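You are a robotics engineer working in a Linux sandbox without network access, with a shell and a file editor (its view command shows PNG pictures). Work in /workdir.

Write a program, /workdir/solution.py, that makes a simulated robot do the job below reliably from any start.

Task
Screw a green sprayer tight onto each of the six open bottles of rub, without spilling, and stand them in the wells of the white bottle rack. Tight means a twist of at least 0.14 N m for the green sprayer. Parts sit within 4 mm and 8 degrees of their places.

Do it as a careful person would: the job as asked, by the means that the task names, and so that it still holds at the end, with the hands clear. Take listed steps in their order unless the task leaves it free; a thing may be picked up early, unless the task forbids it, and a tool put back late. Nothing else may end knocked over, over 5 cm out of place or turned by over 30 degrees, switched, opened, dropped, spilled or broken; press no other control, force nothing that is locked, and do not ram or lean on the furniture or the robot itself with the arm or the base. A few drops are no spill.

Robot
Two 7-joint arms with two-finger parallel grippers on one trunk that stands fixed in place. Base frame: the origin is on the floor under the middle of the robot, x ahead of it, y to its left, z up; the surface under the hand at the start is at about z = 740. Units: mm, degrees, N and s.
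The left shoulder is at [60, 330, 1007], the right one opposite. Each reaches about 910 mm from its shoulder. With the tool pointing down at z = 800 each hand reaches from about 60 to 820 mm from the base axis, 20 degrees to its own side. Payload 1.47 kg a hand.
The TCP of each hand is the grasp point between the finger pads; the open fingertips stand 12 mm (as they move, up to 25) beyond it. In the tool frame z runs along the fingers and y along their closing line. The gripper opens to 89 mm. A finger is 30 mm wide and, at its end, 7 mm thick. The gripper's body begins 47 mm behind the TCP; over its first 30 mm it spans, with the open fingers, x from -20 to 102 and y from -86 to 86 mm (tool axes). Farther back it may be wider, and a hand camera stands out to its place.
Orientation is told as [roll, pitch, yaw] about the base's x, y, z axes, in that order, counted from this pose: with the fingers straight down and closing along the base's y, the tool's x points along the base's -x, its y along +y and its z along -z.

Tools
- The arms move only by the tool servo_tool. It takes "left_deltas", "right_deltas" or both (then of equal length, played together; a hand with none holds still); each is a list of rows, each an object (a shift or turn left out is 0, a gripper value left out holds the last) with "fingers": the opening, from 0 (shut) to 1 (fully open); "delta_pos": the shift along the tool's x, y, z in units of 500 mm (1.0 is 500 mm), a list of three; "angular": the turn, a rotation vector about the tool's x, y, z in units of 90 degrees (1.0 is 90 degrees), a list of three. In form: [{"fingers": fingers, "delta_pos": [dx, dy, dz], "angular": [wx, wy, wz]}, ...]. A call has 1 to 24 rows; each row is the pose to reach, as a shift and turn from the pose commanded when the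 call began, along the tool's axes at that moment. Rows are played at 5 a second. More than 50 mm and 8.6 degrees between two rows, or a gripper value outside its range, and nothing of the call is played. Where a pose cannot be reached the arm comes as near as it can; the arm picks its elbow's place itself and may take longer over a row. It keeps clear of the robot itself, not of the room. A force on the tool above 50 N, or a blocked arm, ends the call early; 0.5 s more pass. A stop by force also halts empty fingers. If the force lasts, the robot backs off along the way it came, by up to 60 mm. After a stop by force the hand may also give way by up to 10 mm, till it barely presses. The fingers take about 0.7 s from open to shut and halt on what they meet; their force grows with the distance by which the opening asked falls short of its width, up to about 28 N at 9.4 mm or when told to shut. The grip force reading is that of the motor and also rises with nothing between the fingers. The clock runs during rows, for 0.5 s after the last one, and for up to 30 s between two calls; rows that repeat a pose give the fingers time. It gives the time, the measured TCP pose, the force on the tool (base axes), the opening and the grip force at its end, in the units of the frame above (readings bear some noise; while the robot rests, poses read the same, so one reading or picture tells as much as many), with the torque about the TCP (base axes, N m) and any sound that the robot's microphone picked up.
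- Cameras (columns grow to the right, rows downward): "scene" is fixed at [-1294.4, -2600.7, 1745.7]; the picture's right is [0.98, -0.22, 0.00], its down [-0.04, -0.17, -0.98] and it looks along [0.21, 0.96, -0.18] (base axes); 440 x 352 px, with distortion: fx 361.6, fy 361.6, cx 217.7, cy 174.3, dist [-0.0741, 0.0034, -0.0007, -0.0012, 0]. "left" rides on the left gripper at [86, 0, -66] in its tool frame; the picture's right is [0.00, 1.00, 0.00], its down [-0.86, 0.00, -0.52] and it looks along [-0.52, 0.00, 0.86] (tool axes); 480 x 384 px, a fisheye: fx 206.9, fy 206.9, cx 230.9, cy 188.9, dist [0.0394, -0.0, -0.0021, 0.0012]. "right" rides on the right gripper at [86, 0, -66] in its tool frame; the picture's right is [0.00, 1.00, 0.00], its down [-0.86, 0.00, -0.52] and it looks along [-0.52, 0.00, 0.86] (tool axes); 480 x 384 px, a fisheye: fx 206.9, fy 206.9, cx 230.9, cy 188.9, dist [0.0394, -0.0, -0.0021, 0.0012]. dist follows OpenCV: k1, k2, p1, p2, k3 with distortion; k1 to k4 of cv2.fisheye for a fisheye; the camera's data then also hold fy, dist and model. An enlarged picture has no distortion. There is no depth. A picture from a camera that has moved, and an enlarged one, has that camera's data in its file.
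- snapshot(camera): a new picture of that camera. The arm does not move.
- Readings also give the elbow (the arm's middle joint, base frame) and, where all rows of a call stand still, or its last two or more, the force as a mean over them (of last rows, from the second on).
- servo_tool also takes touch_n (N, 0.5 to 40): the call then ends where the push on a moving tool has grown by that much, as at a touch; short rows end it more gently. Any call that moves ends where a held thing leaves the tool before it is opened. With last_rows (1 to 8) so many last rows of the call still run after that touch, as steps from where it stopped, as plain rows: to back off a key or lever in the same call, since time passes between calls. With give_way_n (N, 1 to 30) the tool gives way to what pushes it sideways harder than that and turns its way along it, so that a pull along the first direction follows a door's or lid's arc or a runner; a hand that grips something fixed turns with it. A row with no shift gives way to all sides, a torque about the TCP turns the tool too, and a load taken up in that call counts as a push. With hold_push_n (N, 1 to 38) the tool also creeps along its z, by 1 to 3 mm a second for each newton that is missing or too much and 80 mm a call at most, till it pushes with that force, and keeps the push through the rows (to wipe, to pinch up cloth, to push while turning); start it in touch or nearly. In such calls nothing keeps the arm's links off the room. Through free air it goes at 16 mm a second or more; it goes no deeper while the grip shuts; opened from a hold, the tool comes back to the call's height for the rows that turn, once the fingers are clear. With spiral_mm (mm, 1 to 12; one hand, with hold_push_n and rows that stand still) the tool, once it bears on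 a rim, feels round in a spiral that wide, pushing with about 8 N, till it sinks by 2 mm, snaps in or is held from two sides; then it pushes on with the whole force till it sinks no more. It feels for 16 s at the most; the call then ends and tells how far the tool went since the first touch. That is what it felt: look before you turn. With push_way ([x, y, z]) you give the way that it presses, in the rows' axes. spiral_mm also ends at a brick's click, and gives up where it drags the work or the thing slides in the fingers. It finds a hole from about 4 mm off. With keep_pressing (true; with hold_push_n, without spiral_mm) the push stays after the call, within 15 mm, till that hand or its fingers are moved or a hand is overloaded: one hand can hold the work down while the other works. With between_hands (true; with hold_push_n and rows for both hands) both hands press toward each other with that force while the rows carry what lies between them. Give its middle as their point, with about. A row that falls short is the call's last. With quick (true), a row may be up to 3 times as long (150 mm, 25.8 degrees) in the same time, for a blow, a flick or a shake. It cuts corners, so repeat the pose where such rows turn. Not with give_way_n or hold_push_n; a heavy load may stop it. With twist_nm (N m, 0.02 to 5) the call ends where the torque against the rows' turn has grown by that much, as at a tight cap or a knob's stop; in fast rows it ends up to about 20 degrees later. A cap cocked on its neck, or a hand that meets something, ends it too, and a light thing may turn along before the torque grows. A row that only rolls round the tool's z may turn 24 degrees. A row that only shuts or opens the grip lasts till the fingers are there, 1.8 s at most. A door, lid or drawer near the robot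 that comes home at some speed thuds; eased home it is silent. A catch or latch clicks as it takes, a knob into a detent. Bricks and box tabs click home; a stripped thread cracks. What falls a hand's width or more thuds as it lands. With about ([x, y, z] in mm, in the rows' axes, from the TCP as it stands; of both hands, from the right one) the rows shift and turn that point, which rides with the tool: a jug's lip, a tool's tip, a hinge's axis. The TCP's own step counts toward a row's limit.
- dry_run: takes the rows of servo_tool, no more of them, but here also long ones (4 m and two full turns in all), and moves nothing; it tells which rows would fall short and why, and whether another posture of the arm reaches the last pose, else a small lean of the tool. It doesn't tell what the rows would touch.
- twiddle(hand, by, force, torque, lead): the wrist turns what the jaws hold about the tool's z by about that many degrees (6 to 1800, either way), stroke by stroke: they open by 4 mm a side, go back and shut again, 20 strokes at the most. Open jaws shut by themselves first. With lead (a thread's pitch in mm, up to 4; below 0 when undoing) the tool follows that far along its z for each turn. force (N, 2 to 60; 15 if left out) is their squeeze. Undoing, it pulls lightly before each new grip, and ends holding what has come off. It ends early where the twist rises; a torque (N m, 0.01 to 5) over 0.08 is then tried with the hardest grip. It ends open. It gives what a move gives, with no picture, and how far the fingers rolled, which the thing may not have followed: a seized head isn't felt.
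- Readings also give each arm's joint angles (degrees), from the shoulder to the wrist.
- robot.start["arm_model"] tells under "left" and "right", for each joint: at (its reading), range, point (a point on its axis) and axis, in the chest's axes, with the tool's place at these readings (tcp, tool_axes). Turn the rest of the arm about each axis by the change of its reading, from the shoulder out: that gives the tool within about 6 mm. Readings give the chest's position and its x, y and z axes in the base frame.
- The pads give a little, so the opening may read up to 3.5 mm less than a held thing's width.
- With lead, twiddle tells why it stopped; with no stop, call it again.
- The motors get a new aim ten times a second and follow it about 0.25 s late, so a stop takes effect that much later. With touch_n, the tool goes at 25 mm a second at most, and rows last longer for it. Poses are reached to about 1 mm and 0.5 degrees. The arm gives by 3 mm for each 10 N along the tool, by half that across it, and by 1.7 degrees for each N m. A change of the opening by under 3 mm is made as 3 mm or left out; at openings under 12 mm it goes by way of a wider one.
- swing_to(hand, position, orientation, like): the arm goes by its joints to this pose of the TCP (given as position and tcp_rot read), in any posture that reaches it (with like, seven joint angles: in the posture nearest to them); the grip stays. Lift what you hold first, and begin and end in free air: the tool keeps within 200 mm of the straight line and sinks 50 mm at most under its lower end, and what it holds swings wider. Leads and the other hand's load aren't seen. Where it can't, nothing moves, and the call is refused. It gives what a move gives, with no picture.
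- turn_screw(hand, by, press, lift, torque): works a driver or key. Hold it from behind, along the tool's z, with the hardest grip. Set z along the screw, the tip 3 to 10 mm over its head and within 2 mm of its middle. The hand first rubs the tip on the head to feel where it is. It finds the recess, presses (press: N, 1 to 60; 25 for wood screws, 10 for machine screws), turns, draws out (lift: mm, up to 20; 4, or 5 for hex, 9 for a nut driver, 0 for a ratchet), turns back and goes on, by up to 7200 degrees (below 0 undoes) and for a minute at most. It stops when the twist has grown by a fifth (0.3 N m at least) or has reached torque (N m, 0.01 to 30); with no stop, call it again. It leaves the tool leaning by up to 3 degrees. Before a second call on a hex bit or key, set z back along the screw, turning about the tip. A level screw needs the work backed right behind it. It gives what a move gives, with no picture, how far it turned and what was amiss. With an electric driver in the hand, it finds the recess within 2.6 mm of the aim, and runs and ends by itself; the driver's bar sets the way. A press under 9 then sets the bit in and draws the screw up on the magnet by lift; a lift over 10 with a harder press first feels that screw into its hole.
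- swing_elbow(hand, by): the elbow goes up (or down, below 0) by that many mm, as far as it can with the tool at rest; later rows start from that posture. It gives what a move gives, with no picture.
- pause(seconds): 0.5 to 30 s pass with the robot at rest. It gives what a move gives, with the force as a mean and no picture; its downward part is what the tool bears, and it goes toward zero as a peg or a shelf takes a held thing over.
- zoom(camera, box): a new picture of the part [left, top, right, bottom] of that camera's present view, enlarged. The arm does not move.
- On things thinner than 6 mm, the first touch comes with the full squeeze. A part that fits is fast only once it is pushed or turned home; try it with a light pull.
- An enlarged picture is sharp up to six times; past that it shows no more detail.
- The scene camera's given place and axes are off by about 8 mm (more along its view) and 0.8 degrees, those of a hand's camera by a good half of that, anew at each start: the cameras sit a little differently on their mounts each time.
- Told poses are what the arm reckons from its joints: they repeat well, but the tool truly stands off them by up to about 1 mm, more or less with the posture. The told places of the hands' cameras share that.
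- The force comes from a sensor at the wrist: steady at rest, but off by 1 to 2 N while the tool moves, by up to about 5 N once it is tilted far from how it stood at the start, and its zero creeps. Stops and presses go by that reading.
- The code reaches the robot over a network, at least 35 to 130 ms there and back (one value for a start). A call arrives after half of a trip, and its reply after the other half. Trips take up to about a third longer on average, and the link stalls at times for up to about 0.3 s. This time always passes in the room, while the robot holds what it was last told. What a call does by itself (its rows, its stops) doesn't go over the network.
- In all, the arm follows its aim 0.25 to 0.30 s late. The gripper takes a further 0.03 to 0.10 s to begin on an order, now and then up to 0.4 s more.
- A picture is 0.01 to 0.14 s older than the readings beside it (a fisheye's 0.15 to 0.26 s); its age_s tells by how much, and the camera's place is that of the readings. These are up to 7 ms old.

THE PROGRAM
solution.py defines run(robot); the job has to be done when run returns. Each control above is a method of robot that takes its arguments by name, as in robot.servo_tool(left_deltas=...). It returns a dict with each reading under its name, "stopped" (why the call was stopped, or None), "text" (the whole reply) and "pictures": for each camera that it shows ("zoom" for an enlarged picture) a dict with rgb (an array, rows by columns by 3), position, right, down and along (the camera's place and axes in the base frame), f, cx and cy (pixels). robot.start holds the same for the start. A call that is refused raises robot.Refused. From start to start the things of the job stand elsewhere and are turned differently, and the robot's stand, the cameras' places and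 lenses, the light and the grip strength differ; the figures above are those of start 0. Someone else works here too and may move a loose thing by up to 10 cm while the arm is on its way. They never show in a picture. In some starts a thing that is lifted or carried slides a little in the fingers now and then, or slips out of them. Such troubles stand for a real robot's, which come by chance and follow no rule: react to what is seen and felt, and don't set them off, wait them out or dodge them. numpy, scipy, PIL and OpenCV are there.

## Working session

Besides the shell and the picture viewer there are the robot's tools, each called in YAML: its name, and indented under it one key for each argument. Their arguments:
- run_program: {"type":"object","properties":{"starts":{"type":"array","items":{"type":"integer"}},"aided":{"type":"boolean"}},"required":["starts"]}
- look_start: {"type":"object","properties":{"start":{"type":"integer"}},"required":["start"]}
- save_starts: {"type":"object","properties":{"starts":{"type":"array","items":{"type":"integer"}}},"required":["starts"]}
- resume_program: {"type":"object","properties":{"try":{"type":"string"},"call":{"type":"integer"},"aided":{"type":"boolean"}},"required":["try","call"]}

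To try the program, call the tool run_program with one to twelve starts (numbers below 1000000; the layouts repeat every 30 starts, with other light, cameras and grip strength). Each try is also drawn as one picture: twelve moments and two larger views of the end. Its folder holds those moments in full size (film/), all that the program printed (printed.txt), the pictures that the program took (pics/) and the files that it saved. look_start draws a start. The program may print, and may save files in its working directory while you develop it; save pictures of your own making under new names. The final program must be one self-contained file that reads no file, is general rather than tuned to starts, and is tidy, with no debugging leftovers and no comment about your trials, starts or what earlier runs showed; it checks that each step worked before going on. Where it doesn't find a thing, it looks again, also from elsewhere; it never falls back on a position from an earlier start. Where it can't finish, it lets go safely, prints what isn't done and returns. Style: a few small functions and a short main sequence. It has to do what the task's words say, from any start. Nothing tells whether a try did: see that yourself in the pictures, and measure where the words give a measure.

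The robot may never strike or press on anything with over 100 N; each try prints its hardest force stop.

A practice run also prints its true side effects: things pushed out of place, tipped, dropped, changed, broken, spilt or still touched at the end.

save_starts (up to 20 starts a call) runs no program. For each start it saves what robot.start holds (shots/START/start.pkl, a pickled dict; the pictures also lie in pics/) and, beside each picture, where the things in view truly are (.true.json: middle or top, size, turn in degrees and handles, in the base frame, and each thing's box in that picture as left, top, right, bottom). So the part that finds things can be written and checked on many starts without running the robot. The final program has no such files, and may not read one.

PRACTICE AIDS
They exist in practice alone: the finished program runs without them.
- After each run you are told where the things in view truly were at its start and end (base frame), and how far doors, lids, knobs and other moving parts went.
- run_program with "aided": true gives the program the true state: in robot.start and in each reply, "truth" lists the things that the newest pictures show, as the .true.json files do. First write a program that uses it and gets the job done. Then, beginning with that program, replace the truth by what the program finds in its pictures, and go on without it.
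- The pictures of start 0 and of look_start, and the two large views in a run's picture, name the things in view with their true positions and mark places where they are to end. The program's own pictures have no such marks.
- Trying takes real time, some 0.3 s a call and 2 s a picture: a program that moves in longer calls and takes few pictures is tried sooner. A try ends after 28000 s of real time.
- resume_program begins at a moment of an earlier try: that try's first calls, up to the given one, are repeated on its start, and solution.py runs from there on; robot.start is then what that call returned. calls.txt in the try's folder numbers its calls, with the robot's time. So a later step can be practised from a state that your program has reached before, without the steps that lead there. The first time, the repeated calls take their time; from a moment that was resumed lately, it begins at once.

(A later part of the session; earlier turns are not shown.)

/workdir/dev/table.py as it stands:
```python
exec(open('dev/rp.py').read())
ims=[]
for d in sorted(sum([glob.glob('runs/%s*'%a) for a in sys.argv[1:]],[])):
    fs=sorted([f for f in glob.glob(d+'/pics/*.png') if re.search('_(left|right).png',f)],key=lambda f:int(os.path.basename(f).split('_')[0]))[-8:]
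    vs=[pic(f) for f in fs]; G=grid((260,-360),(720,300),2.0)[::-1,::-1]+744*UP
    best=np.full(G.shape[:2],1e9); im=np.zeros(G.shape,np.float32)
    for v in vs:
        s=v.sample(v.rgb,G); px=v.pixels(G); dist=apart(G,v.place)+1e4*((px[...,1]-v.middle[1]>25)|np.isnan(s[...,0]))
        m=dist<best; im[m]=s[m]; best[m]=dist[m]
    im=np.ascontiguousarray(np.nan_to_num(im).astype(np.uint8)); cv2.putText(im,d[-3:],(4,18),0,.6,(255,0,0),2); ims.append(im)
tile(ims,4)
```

run_program:
  starts: [165,166,169,170,172,173,174,175,176,177,178,179]

```text
start 165: the program ran to its end; ended at 1565 s after 960 calls; force stops 0; side effects: none; picture: runs/039_start165/film.png
truly, at the start (base frame, mm): white bottle rack middle [530.0, -19.0, 750.0], turned -95.0 degrees; open bottle of rub middle [351.0, -217.0, 771.0], turned -54.0 degrees; open bottle of rub middle [410.0, -228.0, 771.0], turned -7.0 degrees; open bottle of rub middle [469.0, -239.0, 771.0], turned 40.0 degrees; open bottle of rub middle [362.0, -160.0, 771.0], turned 87.0 degrees; open bottle of rub middle [421.0, -171.0, 771.0], turned 134.0 degrees; open bottle of rub middle [480.0, -182.0, 771.0], turned -179.0 degrees; green sprayer middle [483.0, 186.0, 752.0], turned -79.0 degrees; green sprayer middle [626.0, 304.0, 752.0], turned 110.0 degrees; green sprayer middle [458.0, 97.0, 752.0], turned -157.0 degrees; green sprayer middle [417.0, 24.0, 752.0], turned -156.0 degrees; green sprayer middle [439.0, 121.0, 752.0], turned 95.0 degrees; green sprayer middle [445.0, 248.0, 752.0], turned 123.0 degrees; pink sprayer holder middle [572.0, 181.0, 764.0], turned -96.0 degrees; small blue tray middle [415.0, -200.0, 747.0], turned -101.0 degrees; capping leaflet middle [797.0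, 8.0, 873.0], turned -100.0 degrees
truly, at the end (base frame, mm): white bottle rack middle [529.0, -19.0, 750.0], turned -96.0 degrees; open bottle of rub middle [550.0, -74.0, 773.0], turned -174.0 degrees; open bottle of rub middle [504.0, -16.0, 773.0], turned -115.0 degrees; open bottle of rub middle [498.0, -68.0, 773.0], turned -68.0 degrees; open bottle of rub middle [560.0, 31.0, 773.0], turned -42.0 degrees; open bottle of rub middle [556.0, -22.0, 773.0], turned 17.0 degrees; open bottle of rub middle [509.0, 36.0, 773.0], turned 61.0 degrees; green sprayer middle [509.0, 36.0, 787.0], turned -27.0 degrees; green sprayer middle [498.0, -68.0, 787.0], turned 173.0 degrees; green sprayer middle [560.0, 31.0, 787.0], turned -96.0 degrees; green sprayer middle [556.0, -22.0, 787.0], turned -108.0 degrees; green sprayer middle [550.0, -74.0, 787.0], turned -124.0 degrees; green sprayer middle [504.0, -16.0, 787.0], turned -119.0 degrees; small blue tray middle [416.0, -199.0, 747.0], turned -101.0 degrees; drip pan middle [589.0, 485.0, 750.0], turned -90.0 degrees; pink sprayer holder middle [572.0, 181.0, 764.0], turned -96.0 degrees
Done: six bottles stand in the rack with their sprayers tight.

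start 166: the program ran to its end; ended at 1558 s after 1012 calls; force stops 0; side effects: none; picture: runs/039_start166/film.png
truly, at the start (base frame, mm): white bottle rack middle [534.0, -15.0, 750.0], turned -94.0 degrees; open bottle of rub middle [393.0, -239.0, 771.0], turned -39.0 degrees; open bottle of rub middle [453.0, -235.0, 771.0], turned 8.0 degrees; open bottle of rub middle [513.0, -231.0, 771.0], turned 55.0 degrees; open bottle of rub middle [389.0, -181.0, 771.0], turned 102.0 degrees; open bottle of rub middle [449.0, -177.0, 771.0], turned 149.0 degrees; open bottle of rub middle [509.0, -173.0, 771.0], turned -164.0 degrees; green sprayer middle [475.0, 263.0, 752.0], turned 172.0 degrees; green sprayer middle [626.0, 141.0, 752.0], turned -18.0 degrees; green sprayer middle [401.0, 138.0, 752.0], turned -99.0 degrees; green sprayer middle [447.0, 183.0, 752.0], turned 143.0 degrees; green sprayer middle [636.0, 322.0, 752.0], turned 163.0 degrees; green sprayer middle [374.0, -10.0, 752.0], turned 59.0 degrees; pink sprayer holder middle [555.0, 195.0, 764.0], turned -90.0 degrees; small blue tray middle [451.0, -206.0, 747.0], turned -86.0 degrees; capping leaflet middle [791.0, 89.0, 873.0], turned -92.0 degrees
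truly, at the end (base frame, mm): white bottle rack middle [534.0, -15.0, 750.0], turned -95.0 degrees; open bottle of rub middle [508.0, -13.0, 773.0], turned -163.0 degrees; open bottle of rub middle [555.0, -69.0, 773.0], turned -113.0 degrees; open bottle of rub middle [503.0, -65.0, 773.0], turned -60.0 degrees; open bottle of rub middle [559.0, -17.0, 773.0], turned -27.0 degrees; open bottle of rub middle [564.0, 35.0, 773.0], turned 18.0 degrees; open bottle of rub middle [511.0, 40.0, 773.0], turned 72.0 degrees; green sprayer middle [564.0, 35.0, 787.0], turned -102.0 degrees; green sprayer middle [503.0, -65.0, 787.0], turned -23.0 degrees; green sprayer middle [555.0, -69.0, 787.0], turned -105.0 degrees; green sprayer middle [559.0, -17.0, 787.0], turned -115.0 degrees; green sprayer middle [508.0, -13.0, 787.0], turned -129.0 degrees; green sprayer middle [511.0, 40.0, 787.0], turned -114.0 degrees; small blue tray middle [451.0, -205.0, 747.0], turned -87.0 degrees; pink sprayer holder middle [555.0, 195.0, 764.0], turned -90.0 degrees; drip pan middle [589.0, 485.0, 750.0], turned -90.0 degrees
Done: six bottles stand in the rack with their sprayers tight.

start 169: the program ran to its end; ended at 1480 s after 966 calls; force stops 0; side effects: none; picture: runs/039_start169/film.png
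truly, at the start (base frame, mm): white bottle rack middle [527.0, 17.0, 750.0], turned 14.0 degrees; open bottle of rub middle [576.0, -187.0, 771.0], turned -43.0 degrees; open bottle of rub middle [636.0, -187.0, 771.0], turned 4.0 degrees; open bottle of rub middle [696.0, -187.0, 771.0], turned 51.0 degrees; open bottle of rub middle [576.0, -129.0, 771.0], turned 98.0 degrees; open bottle of rub middle [636.0, -129.0, 771.0], turned 145.0 degrees; open bottle of rub middle [696.0, -129.0, 771.0], turned -168.0 degrees; green sprayer middle [501.0, 144.0, 752.0], turned 171.0 degrees; green sprayer middle [682.0, 25.0, 752.0], turned 8.0 degrees; green sprayer middle [541.0, 291.0, 752.0], turned -119.0 degrees; green sprayer middle [686.0, 130.0, 752.0], turned -101.0 degrees; green sprayer middle [524.0, 178.0, 752.0], turned 61.0 degrees; green sprayer middle [564.0, 358.0, 752.0], turned -80.0 degrees; pink sprayer holder middle [661.0, 236.0, 764.0], turned -93.0 degrees; small blue tray middle [636.0, -158.0, 747.0], turned -90.0 degrees
truly, at the end (base frame, mm): white bottle rack middle [527.0, 17.0, 750.0], turned 14.0 degrees; open bottle of rub middle [521.0, 42.0, 773.0], turned -154.0 degrees; open bottle of rub middle [533.0, -10.0, 773.0], turned -110.0 degrees; open bottle of rub middle [483.0, -22.0, 773.0], turned -62.0 degrees; open bottle of rub middle [571.0, 54.0, 773.0], turned -23.0 degrees; open bottle of rub middle [584.0, 3.0, 773.0], turned 27.0 degrees; open bottle of rub middle [470.0, 30.0, 773.0], turned 76.0 degrees; green sprayer middle [571.0, 54.0, 787.0], turned -94.0 degrees; green sprayer middle [470.0, 30.0, 787.0], turned -133.0 degrees; green sprayer middle [533.0, -10.0, 787.0], turned -96.0 degrees; green sprayer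 middle [584.0, 3.0, 787.0], turned -123.0 degrees; green sprayer middle [483.0, -22.0, 787.0], turned -100.0 degrees; green sprayer middle [521.0, 42.0, 787.0], turned -114.0 degrees; pink sprayer holder middle [661.0, 236.0, 764.0], turned -93.0 degrees
Done: six bottles stand in the rack with their sprayers tight.

start 170: the program ran to its end; ended at 1375 s after 911 calls; force stops 0; side effects: none; picture: runs/039_start170/film.png
truly, at the start (base frame, mm): white bottle rack middle [370.0, 18.0, 750.0], turned 178.0 degrees; open bottle of rub middle [508.0, -172.0, 771.0], turned -57.0 degrees; open bottle of rub middle [566.0, -186.0, 771.0], turned -10.0 degrees; open bottle of rub middle [624.0, -200.0, 771.0], turned 37.0 degrees; open bottle of rub middle [521.0, -116.0, 771.0], turned 84.0 degrees; open bottle of rub middle [579.0, -130.0, 771.0], turned 131.0 degrees; open bottle of rub middle [638.0, -144.0, 771.0], turned 178.0 degrees; green sprayer middle [453.0, 148.0, 752.0], turned -103.0 degrees; green sprayer middle [429.0, 208.0, 752.0], turned 103.0 degrees; green sprayer middle [620.0, 32.0, 752.0], turned 65.0 degrees; green sprayer middle [624.0, 223.0, 752.0], turned 53.0 degrees; green sprayer middle [540.0, -41.0, 752.0], turned -32.0 degrees; green sprayer middle [544.0, 281.0, 752.0], turned -179.0 degrees; pink sprayer holder middle [555.0, 145.0, 764.0], turned -90.0 degrees; small blue tray middle [573.0, -158.0, 747.0], turned -104.0 degrees; drip pan middle [589.0, 435.0, 750.0], turned -90.0 degrees
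truly, at the end (base frame, mm): white bottle rack middle [369.0, 18.0, 750.0], turned 178.0 degrees; open bottle of rub middle [420.0, -11.0, 773.0], turned 171.0 degrees; open bottle of rub middle [368.0, -9.0, 773.0], turned -133.0 degrees; open bottle of rub middle [316.0, -6.0, 773.0], turned -84.0 degrees; open bottle of rub middle [422.0, 41.0, 773.0], turned -49.0 degrees; open bottle of rub middle [370.0, 44.0, 773.0], turned -3.0 degrees; open bottle of rub middle [318.0, 45.0, 773.0], turned 47.0 degrees; green sprayer middle [420.0, -11.0, 787.0], turned -71.0 degrees; green sprayer middle [422.0, 41.0, 787.0], turned -134.0 degrees; green sprayer middle [318.0, 45.0, 787.0], turned -124.0 degrees; green sprayer middle [368.0, -9.0, 787.0], turned -121.0 degrees; green sprayer middle [370.0, 44.0, 787.0], turned 87.0 degrees; green sprayer middle [316.0, -6.0, 787.0], turned -110.0 degrees; drip pan middle [589.0, 435.0, 750.0], turned -90.0 degrees; pink sprayer holder middle [555.0, 145.0, 764.0], turned -90.0 degrees; blue crossbeam middle [535.0, 650.0, 749.0], turned -90.0 degrees
Done: six bottles stand in the rack with their sprayers tight.

start 172: the program ran to its end; ended at 1392 s after 919 calls; force stops 0; side effects: none; picture: runs/039_start172/film.png
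truly, at the start (base frame, mm): white bottle rack middle [627.0, 2.0, 750.0], turned -67.0 degrees; open bottle of rub middle [417.0, -226.0, 771.0], turned -48.0 degrees; open bottle of rub middle [476.0, -232.0, 771.0], turned -1.0 degrees; open bottle of rub middle [536.0, -238.0, 771.0], turned 46.0 degrees; open bottle of rub middle [422.0, -169.0, 771.0], turned 93.0 degrees; open bottle of rub middle [482.0, -174.0, 771.0], turned 140.0 degrees; open bottle of rub middle [542.0, -180.0, 771.0], turned -173.0 degrees; green sprayer middle [493.0, -38.0, 752.0], turned 131.0 degrees; green sprayer middle [480.0, 156.0, 752.0], turned 71.0 degrees; green sprayer middle [660.0, 308.0, 752.0], turned -51.0 degrees; green sprayer middle [480.0, 96.0, 752.0], turned -139.0 degrees; green sprayer middle [481.0, 233.0, 752.0], turned -61.0 degrees; green sprayer middle [405.0, -26.0, 752.0], turned -169.0 degrees; small blue tray middle [479.0, -203.0, 747.0], turned -95.0 degrees; pink sprayer holder middle [605.0, 195.0, 764.0], turned -90.0 degrees
truly, at the end (base frame, mm): white bottle rack middle [627.0, 1.0, 750.0], turned -67.0 degrees; open bottle of rub middle [583.0, 39.0, 773.0], turned -167.0 degrees; open bottle of rub middle [603.0, -9.0, 773.0], turned -122.0 degrees; open bottle of rub middle [624.0, -57.0, 773.0], turned -75.0 degrees; open bottle of rub middle [631.0, 59.0, 773.0], turned -40.0 degrees; open bottle of rub middle [651.0, 11.0, 773.0], turned 15.0 degrees; open bottle of rub middle [671.0, -37.0, 773.0], turned 59.0 degrees; green sprayer middle [671.0, -37.0, 787.0], turned -88.0 degrees; green sprayer middle [651.0, 11.0, 787.0], turned -131.0 degrees; green sprayer middle [624.0, -57.0, 787.0], turned -114.0 degrees; green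 sprayer middle [583.0, 39.0, 787.0], turned -118.0 degrees; green sprayer middle [631.0, 59.0, 787.0], turned -140.0 degrees; green sprayer middle [603.0, -9.0, 787.0], turned -132.0 degrees; small blue tray middle [480.0, -202.0, 747.0], turned -96.0 degrees; pink sprayer holder middle [605.0, 195.0, 764.0], turned -90.0 degrees; drip pan middle [639.0, 485.0, 750.0], turned -90.0 degrees
Done: six bottles stand in the rack with their sprayers tight.

start 173: the program ran to its end; ended at 1499 s after 965 calls; force stops 0; side effects: none; picture: runs/039_start173/film.png
truly, at the start (base frame, mm): white bottle rack middle [634.0, 112.0, 750.0], turned -7.0 degrees; open bottle of rub middle [449.0, -108.0, 771.0], turned -54.0 degrees; open bottle of rub middle [508.0, -120.0, 771.0], turned -7.0 degrees; open bottle of rub middle [567.0, -131.0, 771.0], turned 40.0 degrees; open bottle of rub middle [460.0, -51.0, 771.0], turned 87.0 degrees; open bottle of rub middle [519.0, -63.0, 771.0], turned 134.0 degrees; open bottle of rub middle [578.0, -74.0, 771.0], turned -179.0 degrees; green sprayer middle [521.0, 298.0, 752.0], turned -4.0 degrees; green sprayer middle [732.0, -22.0, 752.0], turned -73.0 degrees; green sprayer middle [637.0, 18.0, 752.0], turned -12.0 degrees; green sprayer middle [552.0, 250.0, 752.0], turned 22.0 degrees; green sprayer middle [476.0, 53.0, 752.0], turned 6.0 degrees; green sprayer middle [576.0, 399.0, 752.0], turned -116.0 degrees; pink sprayer holder middle [655.0, 295.0, 764.0], turned -90.0 degrees; small blue tray middle [513.0, -91.0, 747.0], turned -101.0 degrees
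truly, at the end (base frame, mm): white bottle rack middle [634.0, 112.0, 750.0], turned -7.0 degrees; open bottle of rub middle [636.0, 138.0, 773.0], turned -177.0 degrees; open bottle of rub middle [631.0, 86.0, 773.0], turned -131.0 degrees; open bottle of rub middle [580.0, 93.0, 773.0], turned -80.0 degrees; open bottle of rub middle [689.0, 132.0, 773.0], turned -42.0 degrees; open bottle of rub middle [681.0, 80.0, 773.0], turned 9.0 degrees; open bottle of rub middle [585.0, 143.0, 773.0], turned 54.0 degrees; green sprayer middle [631.0, 86.0, 787.0], turned -116.0 degrees; green sprayer middle [636.0, 138.0, 787.0], turned -134.0 degrees; green sprayer middle [585.0, 143.0, 787.0], turned -119.0 degrees; green sprayer middle [681.0, 80.0, 787.0], turned -134.0 degrees; green sprayer middle [580.0, 93.0, 787.0], turned -76.0 degrees; green sprayer middle [689.0, 132.0, 787.0], turned -125.0 degrees; pink sprayer holder middle [655.0, 295.0, 764.0], turned -90.0 degrees
Done: six bottles stand in the rack with their sprayers tight.

start 174: the program ran to its end; ended at 1527 s after 964 calls; force stops 0; side effects: none; picture: runs/039_start174/film.png
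truly, at the start (base frame, mm): white bottle rack middle [517.0, 65.0, 750.0], turned 170.0 degrees; open bottle of rub middle [389.0, -120.0, 771.0], turned -40.0 degrees; open bottle of rub middle [449.0, -117.0, 771.0], turned 7.0 degrees; open bottle of rub middle [509.0, -113.0, 771.0], turned 54.0 degrees; open bottle of rub middle [386.0, -63.0, 771.0], turned 101.0 degrees; open bottle of rub middle [446.0, -59.0, 771.0], turned 148.0 degrees; open bottle of rub middle [506.0, -55.0, 771.0], turned -165.0 degrees; green sprayer middle [447.0, 440.0, 752.0], turned -153.0 degrees; green sprayer middle [511.0, 404.0, 752.0], turned 78.0 degrees; green sprayer middle [389.0, 185.0, 752.0], turned 70.0 degrees; green sprayer middle [433.0, 283.0, 752.0], turned -132.0 degrees; green sprayer middle [586.0, 312.0, 752.0], turned 24.0 degrees; green sprayer middle [344.0, 134.0, 752.0], turned -98.0 degrees; small blue tray middle [448.0, -88.0, 747.0], turned -87.0 degrees; pink sprayer holder middle [505.0, 295.0, 764.0], turned -90.0 degrees; teal face cloth middle [658.0, -375.0, 765.0], its own corners [[761.0, -358.0, 747.0], [669.0, -441.0, 743.0], [691.0, -453.0, 744.0], [703.0, -296.0, 747.0]], 23% lying open
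truly, at the end (base frame, mm): white bottle rack middle [517.0, 65.0, 750.0], turned 170.0 degrees; open bottle of rub middle [472.0, 100.0, 773.0], turned -177.0 degrees; open bottle of rub middle [513.0, 40.0, 773.0], turned -128.0 degrees; open bottle of rub middle [462.0, 49.0, 773.0], turned -74.0 degrees; open bottle of rub middle [574.0, 81.0, 773.0], turned -43.0 degrees; open bottle of rub middle [523.0, 90.0, 773.0], turned 13.0 degrees; open bottle of rub middle [564.0, 30.0, 773.0], turned 63.0 degrees; green sprayer middle [513.0, 40.0, 787.0], turned -101.0 degrees; green sprayer middle [462.0, 49.0, 787.0], turned -105.0 degrees; green sprayer middle [574.0, 81.0, 787.0], turned -126.0 degrees; green sprayer middle [523.0, 90.0, 787.0], turned -119.0 degrees; green sprayer middle [472.0, 100.0, 787.0], turned -106.0 degrees; green sprayer middle [564.0, 30.0, 787.0], turned -103.0 degrees; pink sprayer holder middle [505.0, 295.0, 764.0], turned -90.0 degrees; drip pan middle [539.0, 585.0, 750.0], turned -90.0 degrees; teal face cloth middle [658.0, -375.0, 765.0], its own corners [[761.0, -358.0, 747.0], [669.0, -441.0, 743.0], [691.0, -453.0, 744.0], [703.0, -296.0, 747.0]], 23% lying open
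Done: six bottles stand in the rack with their sprayers tight.

start 175: the program ran to its end; ended at 1628 s after 1060 calls; force stops 0; side effects: none; picture: runs/039_start175/film.png
truly, at the start (base frame, mm): white bottle rack middle [628.0, 39.0, 750.0], turned -92.0 degrees; open bottle of rub middle [486.0, -169.0, 771.0], turned -48.0 degrees; open bottle of rub middle [546.0, -174.0, 771.0], turned -1.0 degrees; open bottle of rub middle [606.0, -179.0, 771.0], turned 46.0 degrees; open bottle of rub middle [491.0, -111.0, 771.0], turned 93.0 degrees; open bottle of rub middle [551.0, -116.0, 771.0], turned 140.0 degrees; open bottle of rub middle [611.0, -121.0, 771.0], turned -173.0 degrees; green sprayer middle [520.0, 143.0, 752.0], turned -26.0 degrees; green sprayer middle [721.0, 52.0, 752.0], turned -180.0 degrees; green sprayer middle [521.0, 80.0, 752.0], turned 149.0 degrees; green sprayer middle [462.0, -34.0, 752.0], turned 14.0 degrees; green sprayer middle [724.0, 323.0, 752.0], turned 165.0 degrees; pink sprayer holder middle [650.0, 233.0, 764.0], turned -92.0 degrees; small blue tray middle [548.0, -145.0, 747.0], turned -95.0 degrees
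truly, at the end (base frame, mm): white bottle rack middle [627.0, 38.0, 750.0], turned -92.0 degrees; open bottle of rub middle [603.0, 92.0, 773.0], turned -169.0 degrees; open bottle of rub middle [600.0, 40.0, 773.0], turned -121.0 degrees; open bottle of rub middle [598.0, -12.0, 773.0], turned -78.0 degrees; open bottle of rub middle [655.0, 89.0, 773.0], turned -34.0 degrees; open bottle of rub middle [652.0, 36.0, 773.0], turned 18.0 degrees; open bottle of rub middle [650.0, -14.0, 773.0], turned 69.0 degrees; green sprayer middle [598.0, -12.0, 787.0], turned -103.0 degrees; green sprayer middle [650.0, -14.0, 787.0], turned -138.0 degrees; green sprayer middle [655.0, 89.0, 787.0], turned -110.0 degrees; green sprayer middle [652.0, 36.0, 787.0], turned -67.0 degrees; green sprayer middle [603.0, 92.0, 787.0], turned -105.0 degrees; green sprayer middle [600.0, 40.0, 787.0], turned -122.0 degrees; small blue tray middle [548.0, -144.0, 747.0], turned -95.0 degrees; pink sprayer holder middle [650.0, 233.0, 764.0], turned -92.0 degrees
Looking again, because a sprayer had to be pushed into the open first.
Done: six bottles stand in the rack with their sprayers tight.

start 176: the program ran to its end; ended at 1377 s after 916 calls; force stops 0; side effects: none; picture: runs/039_start176/film.png
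truly, at the start (base frame, mm): white bottle rack middle [517.0, 144.0, 750.0], turned -92.0 degrees; open bottle of rub middle [407.0, -93.0, 771.0], turned -37.0 degrees; open bottle of rub middle [467.0, -86.0, 771.0], turned 10.0 degrees; open bottle of rub middle [527.0, -80.0, 771.0], turned 57.0 degrees; open bottle of rub middle [401.0, -35.0, 771.0], turned 104.0 degrees; open bottle of rub middle [461.0, -28.0, 771.0], turned 151.0 degrees; open bottle of rub middle [520.0, -22.0, 771.0], turned -162.0 degrees; green sprayer middle [582.0, 290.0, 752.0], turned -10.0 degrees; green sprayer middle [386.0, 110.0, 752.0], turned 64.0 degrees; green sprayer middle [577.0, 440.0, 752.0], turned 132.0 degrees; green sprayer middle [387.0, 362.0, 752.0], turned 165.0 degrees; green sprayer middle [394.0, 60.0, 752.0], turned 43.0 degrees; green sprayer middle [353.0, 166.0, 752.0], turned -168.0 degrees; pink sprayer holder middle [505.0, 345.0, 764.0], turned -90.0 degrees; small blue tray middle [464.0, -57.0, 747.0], turned -84.0 degrees
truly, at the end (base frame, mm): white bottle rack middle [517.0, 144.0, 750.0], turned -92.0 degrees; open bottle of rub middle [491.0, 144.0, 773.0], turned -177.0 degrees; open bottle of rub middle [542.0, 91.0, 773.0], turned -123.0 degrees; open bottle of rub middle [490.0, 92.0, 773.0], turned -77.0 degrees; open bottle of rub middle [492.0, 197.0, 773.0], turned -42.0 degrees; open bottle of rub middle [545.0, 196.0, 773.0], turned 12.0 degrees; open bottle of rub middle [543.0, 144.0, 773.0], turned 62.0 degrees; green sprayer middle [491.0, 144.0, 787.0], turned -133.0 degrees; green sprayer middle [545.0, 196.0, 787.0], turned -110.0 degrees; green sprayer middle [490.0, 92.0, 787.0], turned -128.0 degrees; green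 sprayer middle [543.0, 144.0, 787.0], turned -118.0 degrees; green sprayer middle [492.0, 197.0, 787.0], turned -113.0 degrees; green sprayer middle [542.0, 91.0, 787.0], turned -128.0 degrees; pink sprayer holder middle [505.0, 345.0, 764.0], turned -90.0 degrees; drip pan middle [539.0, 635.0, 750.0], turned -90.0 degrees; teal face cloth middle [658.0, -325.0, 765.0], its own corners [[761.0, -308.0, 747.0], [669.0, -391.0, 743.0], [691.0, -403.0, 744.0], [703.0, -246.0, 747.0]], 23% lying open
Done: six bottles stand in the rack with their sprayers tight.

start 177: the program ran to its end; ended at 1635 s after 1019 calls; force stops 0; side effects: none; picture: runs/039_start177/film.png
truly, at the start (base frame, mm): white bottle rack middle [550.0, 87.0, 750.0], turned -144.0 degrees; open bottle of rub middle [517.0, -131.0, 771.0], turned -46.0 degrees; open bottle of rub middle [577.0, -135.0, 771.0], turned 1.0 degrees; open bottle of rub middle [637.0, -138.0, 771.0], turned 48.0 degrees; open bottle of rub middle [520.0, -73.0, 771.0], turned 95.0 degrees; open bottle of rub middle [580.0, -77.0, 771.0], turned 142.0 degrees; open bottle of rub middle [640.0, -80.0, 771.0], turned -171.0 degrees; green sprayer middle [694.0, 445.0, 752.0], turned -143.0 degrees; green sprayer middle [594.0, 249.0, 752.0], turned -63.0 degrees; green sprayer middle [633.0, 402.0, 752.0], turned 161.0 degrees; green sprayer middle [663.0, 35.0, 752.0], turned -135.0 degrees; pink sprayer holder middle [655.0, 295.0, 764.0], turned -90.0 degrees; small blue tray middle [579.0, -106.0, 747.0], turned -93.0 degrees
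truly, at the end (base frame, mm): white bottle rack middle [550.0, 87.0, 750.0], turned -144.0 degrees; open bottle of rub middle [607.0, 96.0, 773.0], turned -179.0 degrees; open bottle of rub middle [564.0, 65.0, 773.0], turned -131.0 degrees; open bottle of rub middle [522.0, 35.0, 773.0], turned -70.0 degrees; open bottle of rub middle [576.0, 139.0, 773.0], turned -39.0 degrees; open bottle of rub middle [535.0, 108.0, 773.0], turned 11.0 degrees; open bottle of rub middle [493.0, 77.0, 773.0], turned 60.0 degrees; green sprayer middle [564.0, 65.0, 787.0], turned -109.0 degrees; green sprayer middle [576.0, 139.0, 787.0], turned -129.0 degrees; green sprayer middle [607.0, 96.0, 787.0], turned -128.0 degrees; green sprayer middle [493.0, 77.0, 787.0], turned -125.0 degrees; green sprayer middle [522.0, 35.0, 787.0], turned -121.0 degrees; green sprayer middle [535.0, 108.0, 787.0], turned -79.0 degrees; pink sprayer holder middle [659.0, 295.0, 764.0], turned -91.0 degrees
Done: six bottles stand in the rack with their sprayers tight.

start 178: the program ran to its end; ended at 1552 s after 1017 calls; force stops 0; side effects: none; picture: runs/039_start178/film.png
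truly, at the start (base frame, mm): white bottle rack middle [439.0, 224.0, 750.0], turned -2.0 degrees; open bottle of rub middle [496.0, -120.0, 771.0], turned -52.0 degrees; open bottle of rub middle [555.0, -130.0, 771.0], turned -5.0 degrees; open bottle of rub middle [614.0, -140.0, 771.0], turned 42.0 degrees; open bottle of rub middle [505.0, -63.0, 771.0], turned 89.0 degrees; open bottle of rub middle [565.0, -73.0, 771.0], turned 136.0 degrees; open bottle of rub middle [624.0, -82.0, 771.0], turned -177.0 degrees; green sprayer middle [546.0, 55.0, 752.0], turned -90.0 degrees; green sprayer middle [692.0, 116.0, 752.0], turned 171.0 degrees; green sprayer middle [570.0, 448.0, 752.0], turned 119.0 degrees; green sprayer middle [657.0, 114.0, 752.0], turned 162.0 degrees; green sprayer middle [719.0, 51.0, 752.0], turned 65.0 degrees; green sprayer middle [595.0, 189.0, 752.0], turned 103.0 degrees; small blue tray middle [560.0, -101.0, 747.0], turned -99.0 degrees; pink sprayer holder middle [605.0, 295.0, 764.0], turned -90.0 degrees
truly, at the end (base frame, mm): white bottle rack middle [439.0, 224.0, 750.0], turned -3.0 degrees; open bottle of rub middle [491.0, 196.0, 773.0], turned 178.0 degrees; open bottle of rub middle [438.0, 198.0, 773.0], turned -132.0 degrees; open bottle of rub middle [387.0, 201.0, 773.0], turned -81.0 degrees; open bottle of rub middle [493.0, 247.0, 773.0], turned -42.0 degrees; open bottle of rub middle [441.0, 250.0, 773.0], turned 5.0 degrees; open bottle of rub middle [389.0, 253.0, 773.0], turned 53.0 degrees; green sprayer middle [389.0, 253.0, 787.0], turned -123.0 degrees; green sprayer middle [387.0, 201.0, 787.0], turned -118.0 degrees; green sprayer middle [491.0, 196.0, 787.0], turned 145.0 degrees; green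 sprayer middle [438.0, 198.0, 787.0], turned -118.0 degrees; green sprayer middle [441.0, 250.0, 787.0], turned -124.0 degrees; green sprayer middle [493.0, 247.0, 787.0], turned -83.0 degrees; pink sprayer holder middle [605.0, 295.0, 764.0], turned -90.0 degrees
Done: six bottles stand in the rack with their sprayers tight.

start 179: the program ran to its end; ended at 1395 s after 914 calls; force stops 0; side effects: none; picture: runs/039_start179/film.png
truly, at the start (base frame, mm): white bottle rack middle [531.0, 4.0, 750.0], turned -101.0 degrees; open bottle of rub middle [346.0, -213.0, 771.0], turned -38.0 degrees; open bottle of rub middle [406.0, -208.0, 771.0], turned 9.0 degrees; open bottle of rub middle [466.0, -203.0, 771.0], turned 56.0 degrees; open bottle of rub middle [341.0, -155.0, 771.0], turned 103.0 degrees; open bottle of rub middle [401.0, -150.0, 771.0], turned 150.0 degrees; open bottle of rub middle [461.0, -145.0, 771.0], turned -163.0 degrees; green sprayer middle [605.0, 264.0, 752.0], turned -152.0 degrees; green sprayer middle [594.0, 322.0, 752.0], turned -146.0 degrees; green sprayer middle [404.0, 30.0, 752.0], turned -173.0 degrees; green sprayer middle [413.0, 252.0, 752.0], turned -87.0 degrees; green sprayer middle [286.0, -47.0, 752.0], turned 67.0 degrees; green sprayer middle [509.0, 319.0, 752.0], turned -65.0 degrees; small blue tray middle [404.0, -179.0, 747.0], turned -85.0 degrees; pink sprayer holder middle [505.0, 195.0, 764.0], turned -90.0 degrees; capping leaflet middle [728.0, 3.0, 873.0], turned -88.0 degrees
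truly, at the end (base frame, mm): white bottle rack middle [531.0, 4.0, 750.0], turned -101.0 degrees; open bottle of rub middle [496.0, -41.0, 773.0], turned -163.0 degrees; open bottle of rub middle [506.0, 10.0, 773.0], turned -118.0 degrees; open bottle of rub middle [547.0, -51.0, 773.0], turned -70.0 degrees; open bottle of rub middle [556.0, 0.0, 773.0], turned -32.0 degrees; open bottle of rub middle [568.0, 51.0, 773.0], turned 14.0 degrees; open bottle of rub middle [516.0, 61.0, 773.0], turned 68.0 degrees; green sprayer middle [568.0, 51.0, 787.0], turned -124.0 degrees; green sprayer middle [556.0, 0.0, 787.0], turned -118.0 degrees; green sprayer middle [547.0, -51.0, 787.0], turned -168.0 degrees; green sprayer middle [516.0, 61.0, 787.0], turned -160.0 degrees; green sprayer middle [506.0, 10.0, 787.0], turned -176.0 degrees; green sprayer middle [496.0, -41.0, 787.0], turned -84.0 degrees; drip pan middle [539.0, 485.0, 750.0], turned -90.0 degrees; small blue tray middle [404.0, -178.0, 747.0], turned -85.0 degrees; pink sprayer holder middle [505.0, 195.0, 764.0], turned -90.0 degrees
Done: six bottles stand in the rack with their sprayers tight.
```

```bash
cd /workdir; cmp solution.py runs/039_start179/solution.py && echo same; md5sum solution.py; grep -n -i -E "DBG|open\(|pickle|truth|trial|start [0-9]|debug" solution.py; python3 dev/table.py 039
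```

```text
same
83b79b41edb53228ed1a6acc91374d9e  solution.py
```

View /workdir/pics/m.png

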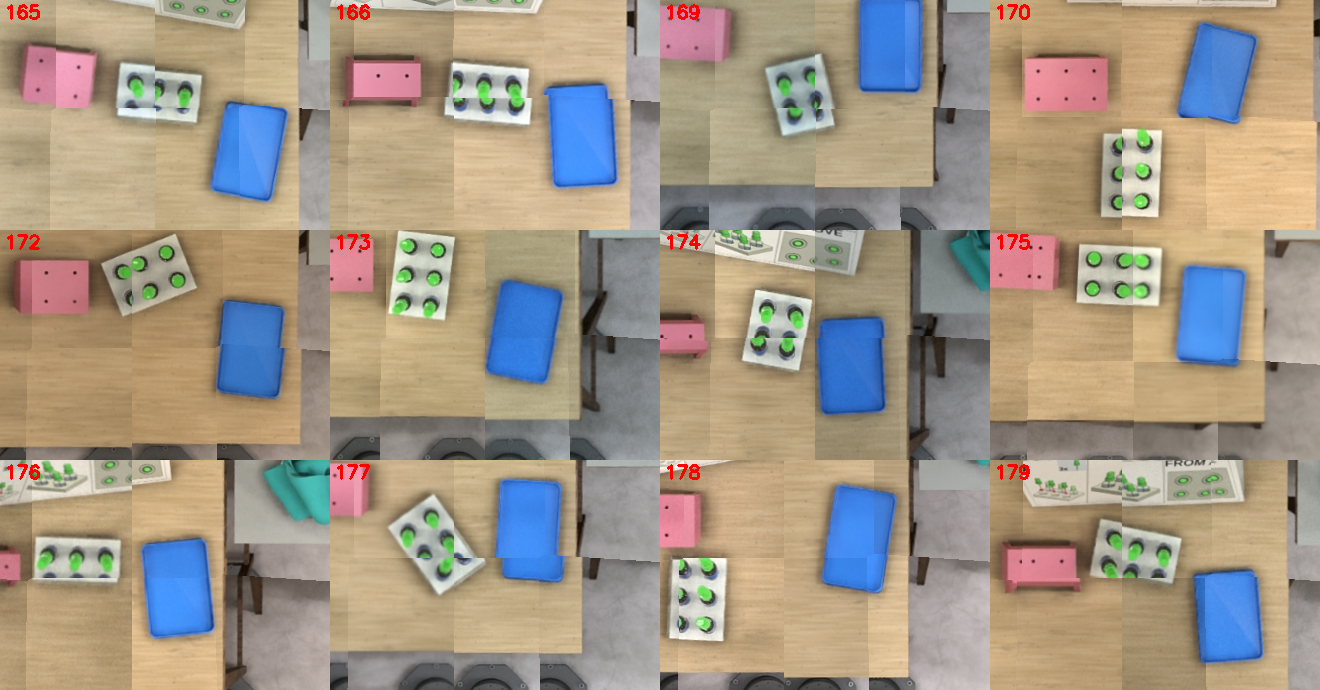

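View /workdir/runs/039_start177/film.png

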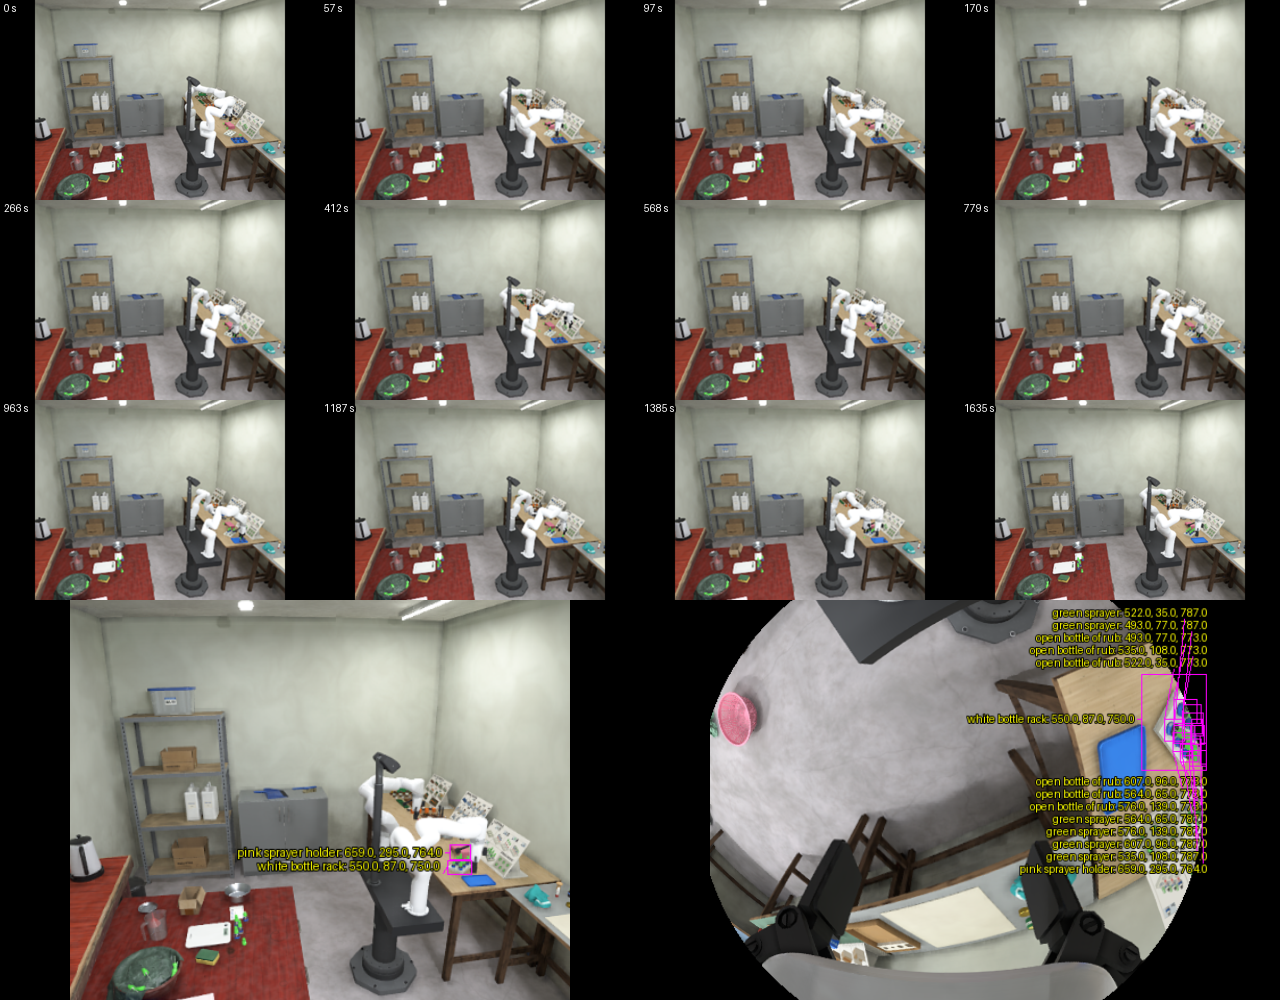

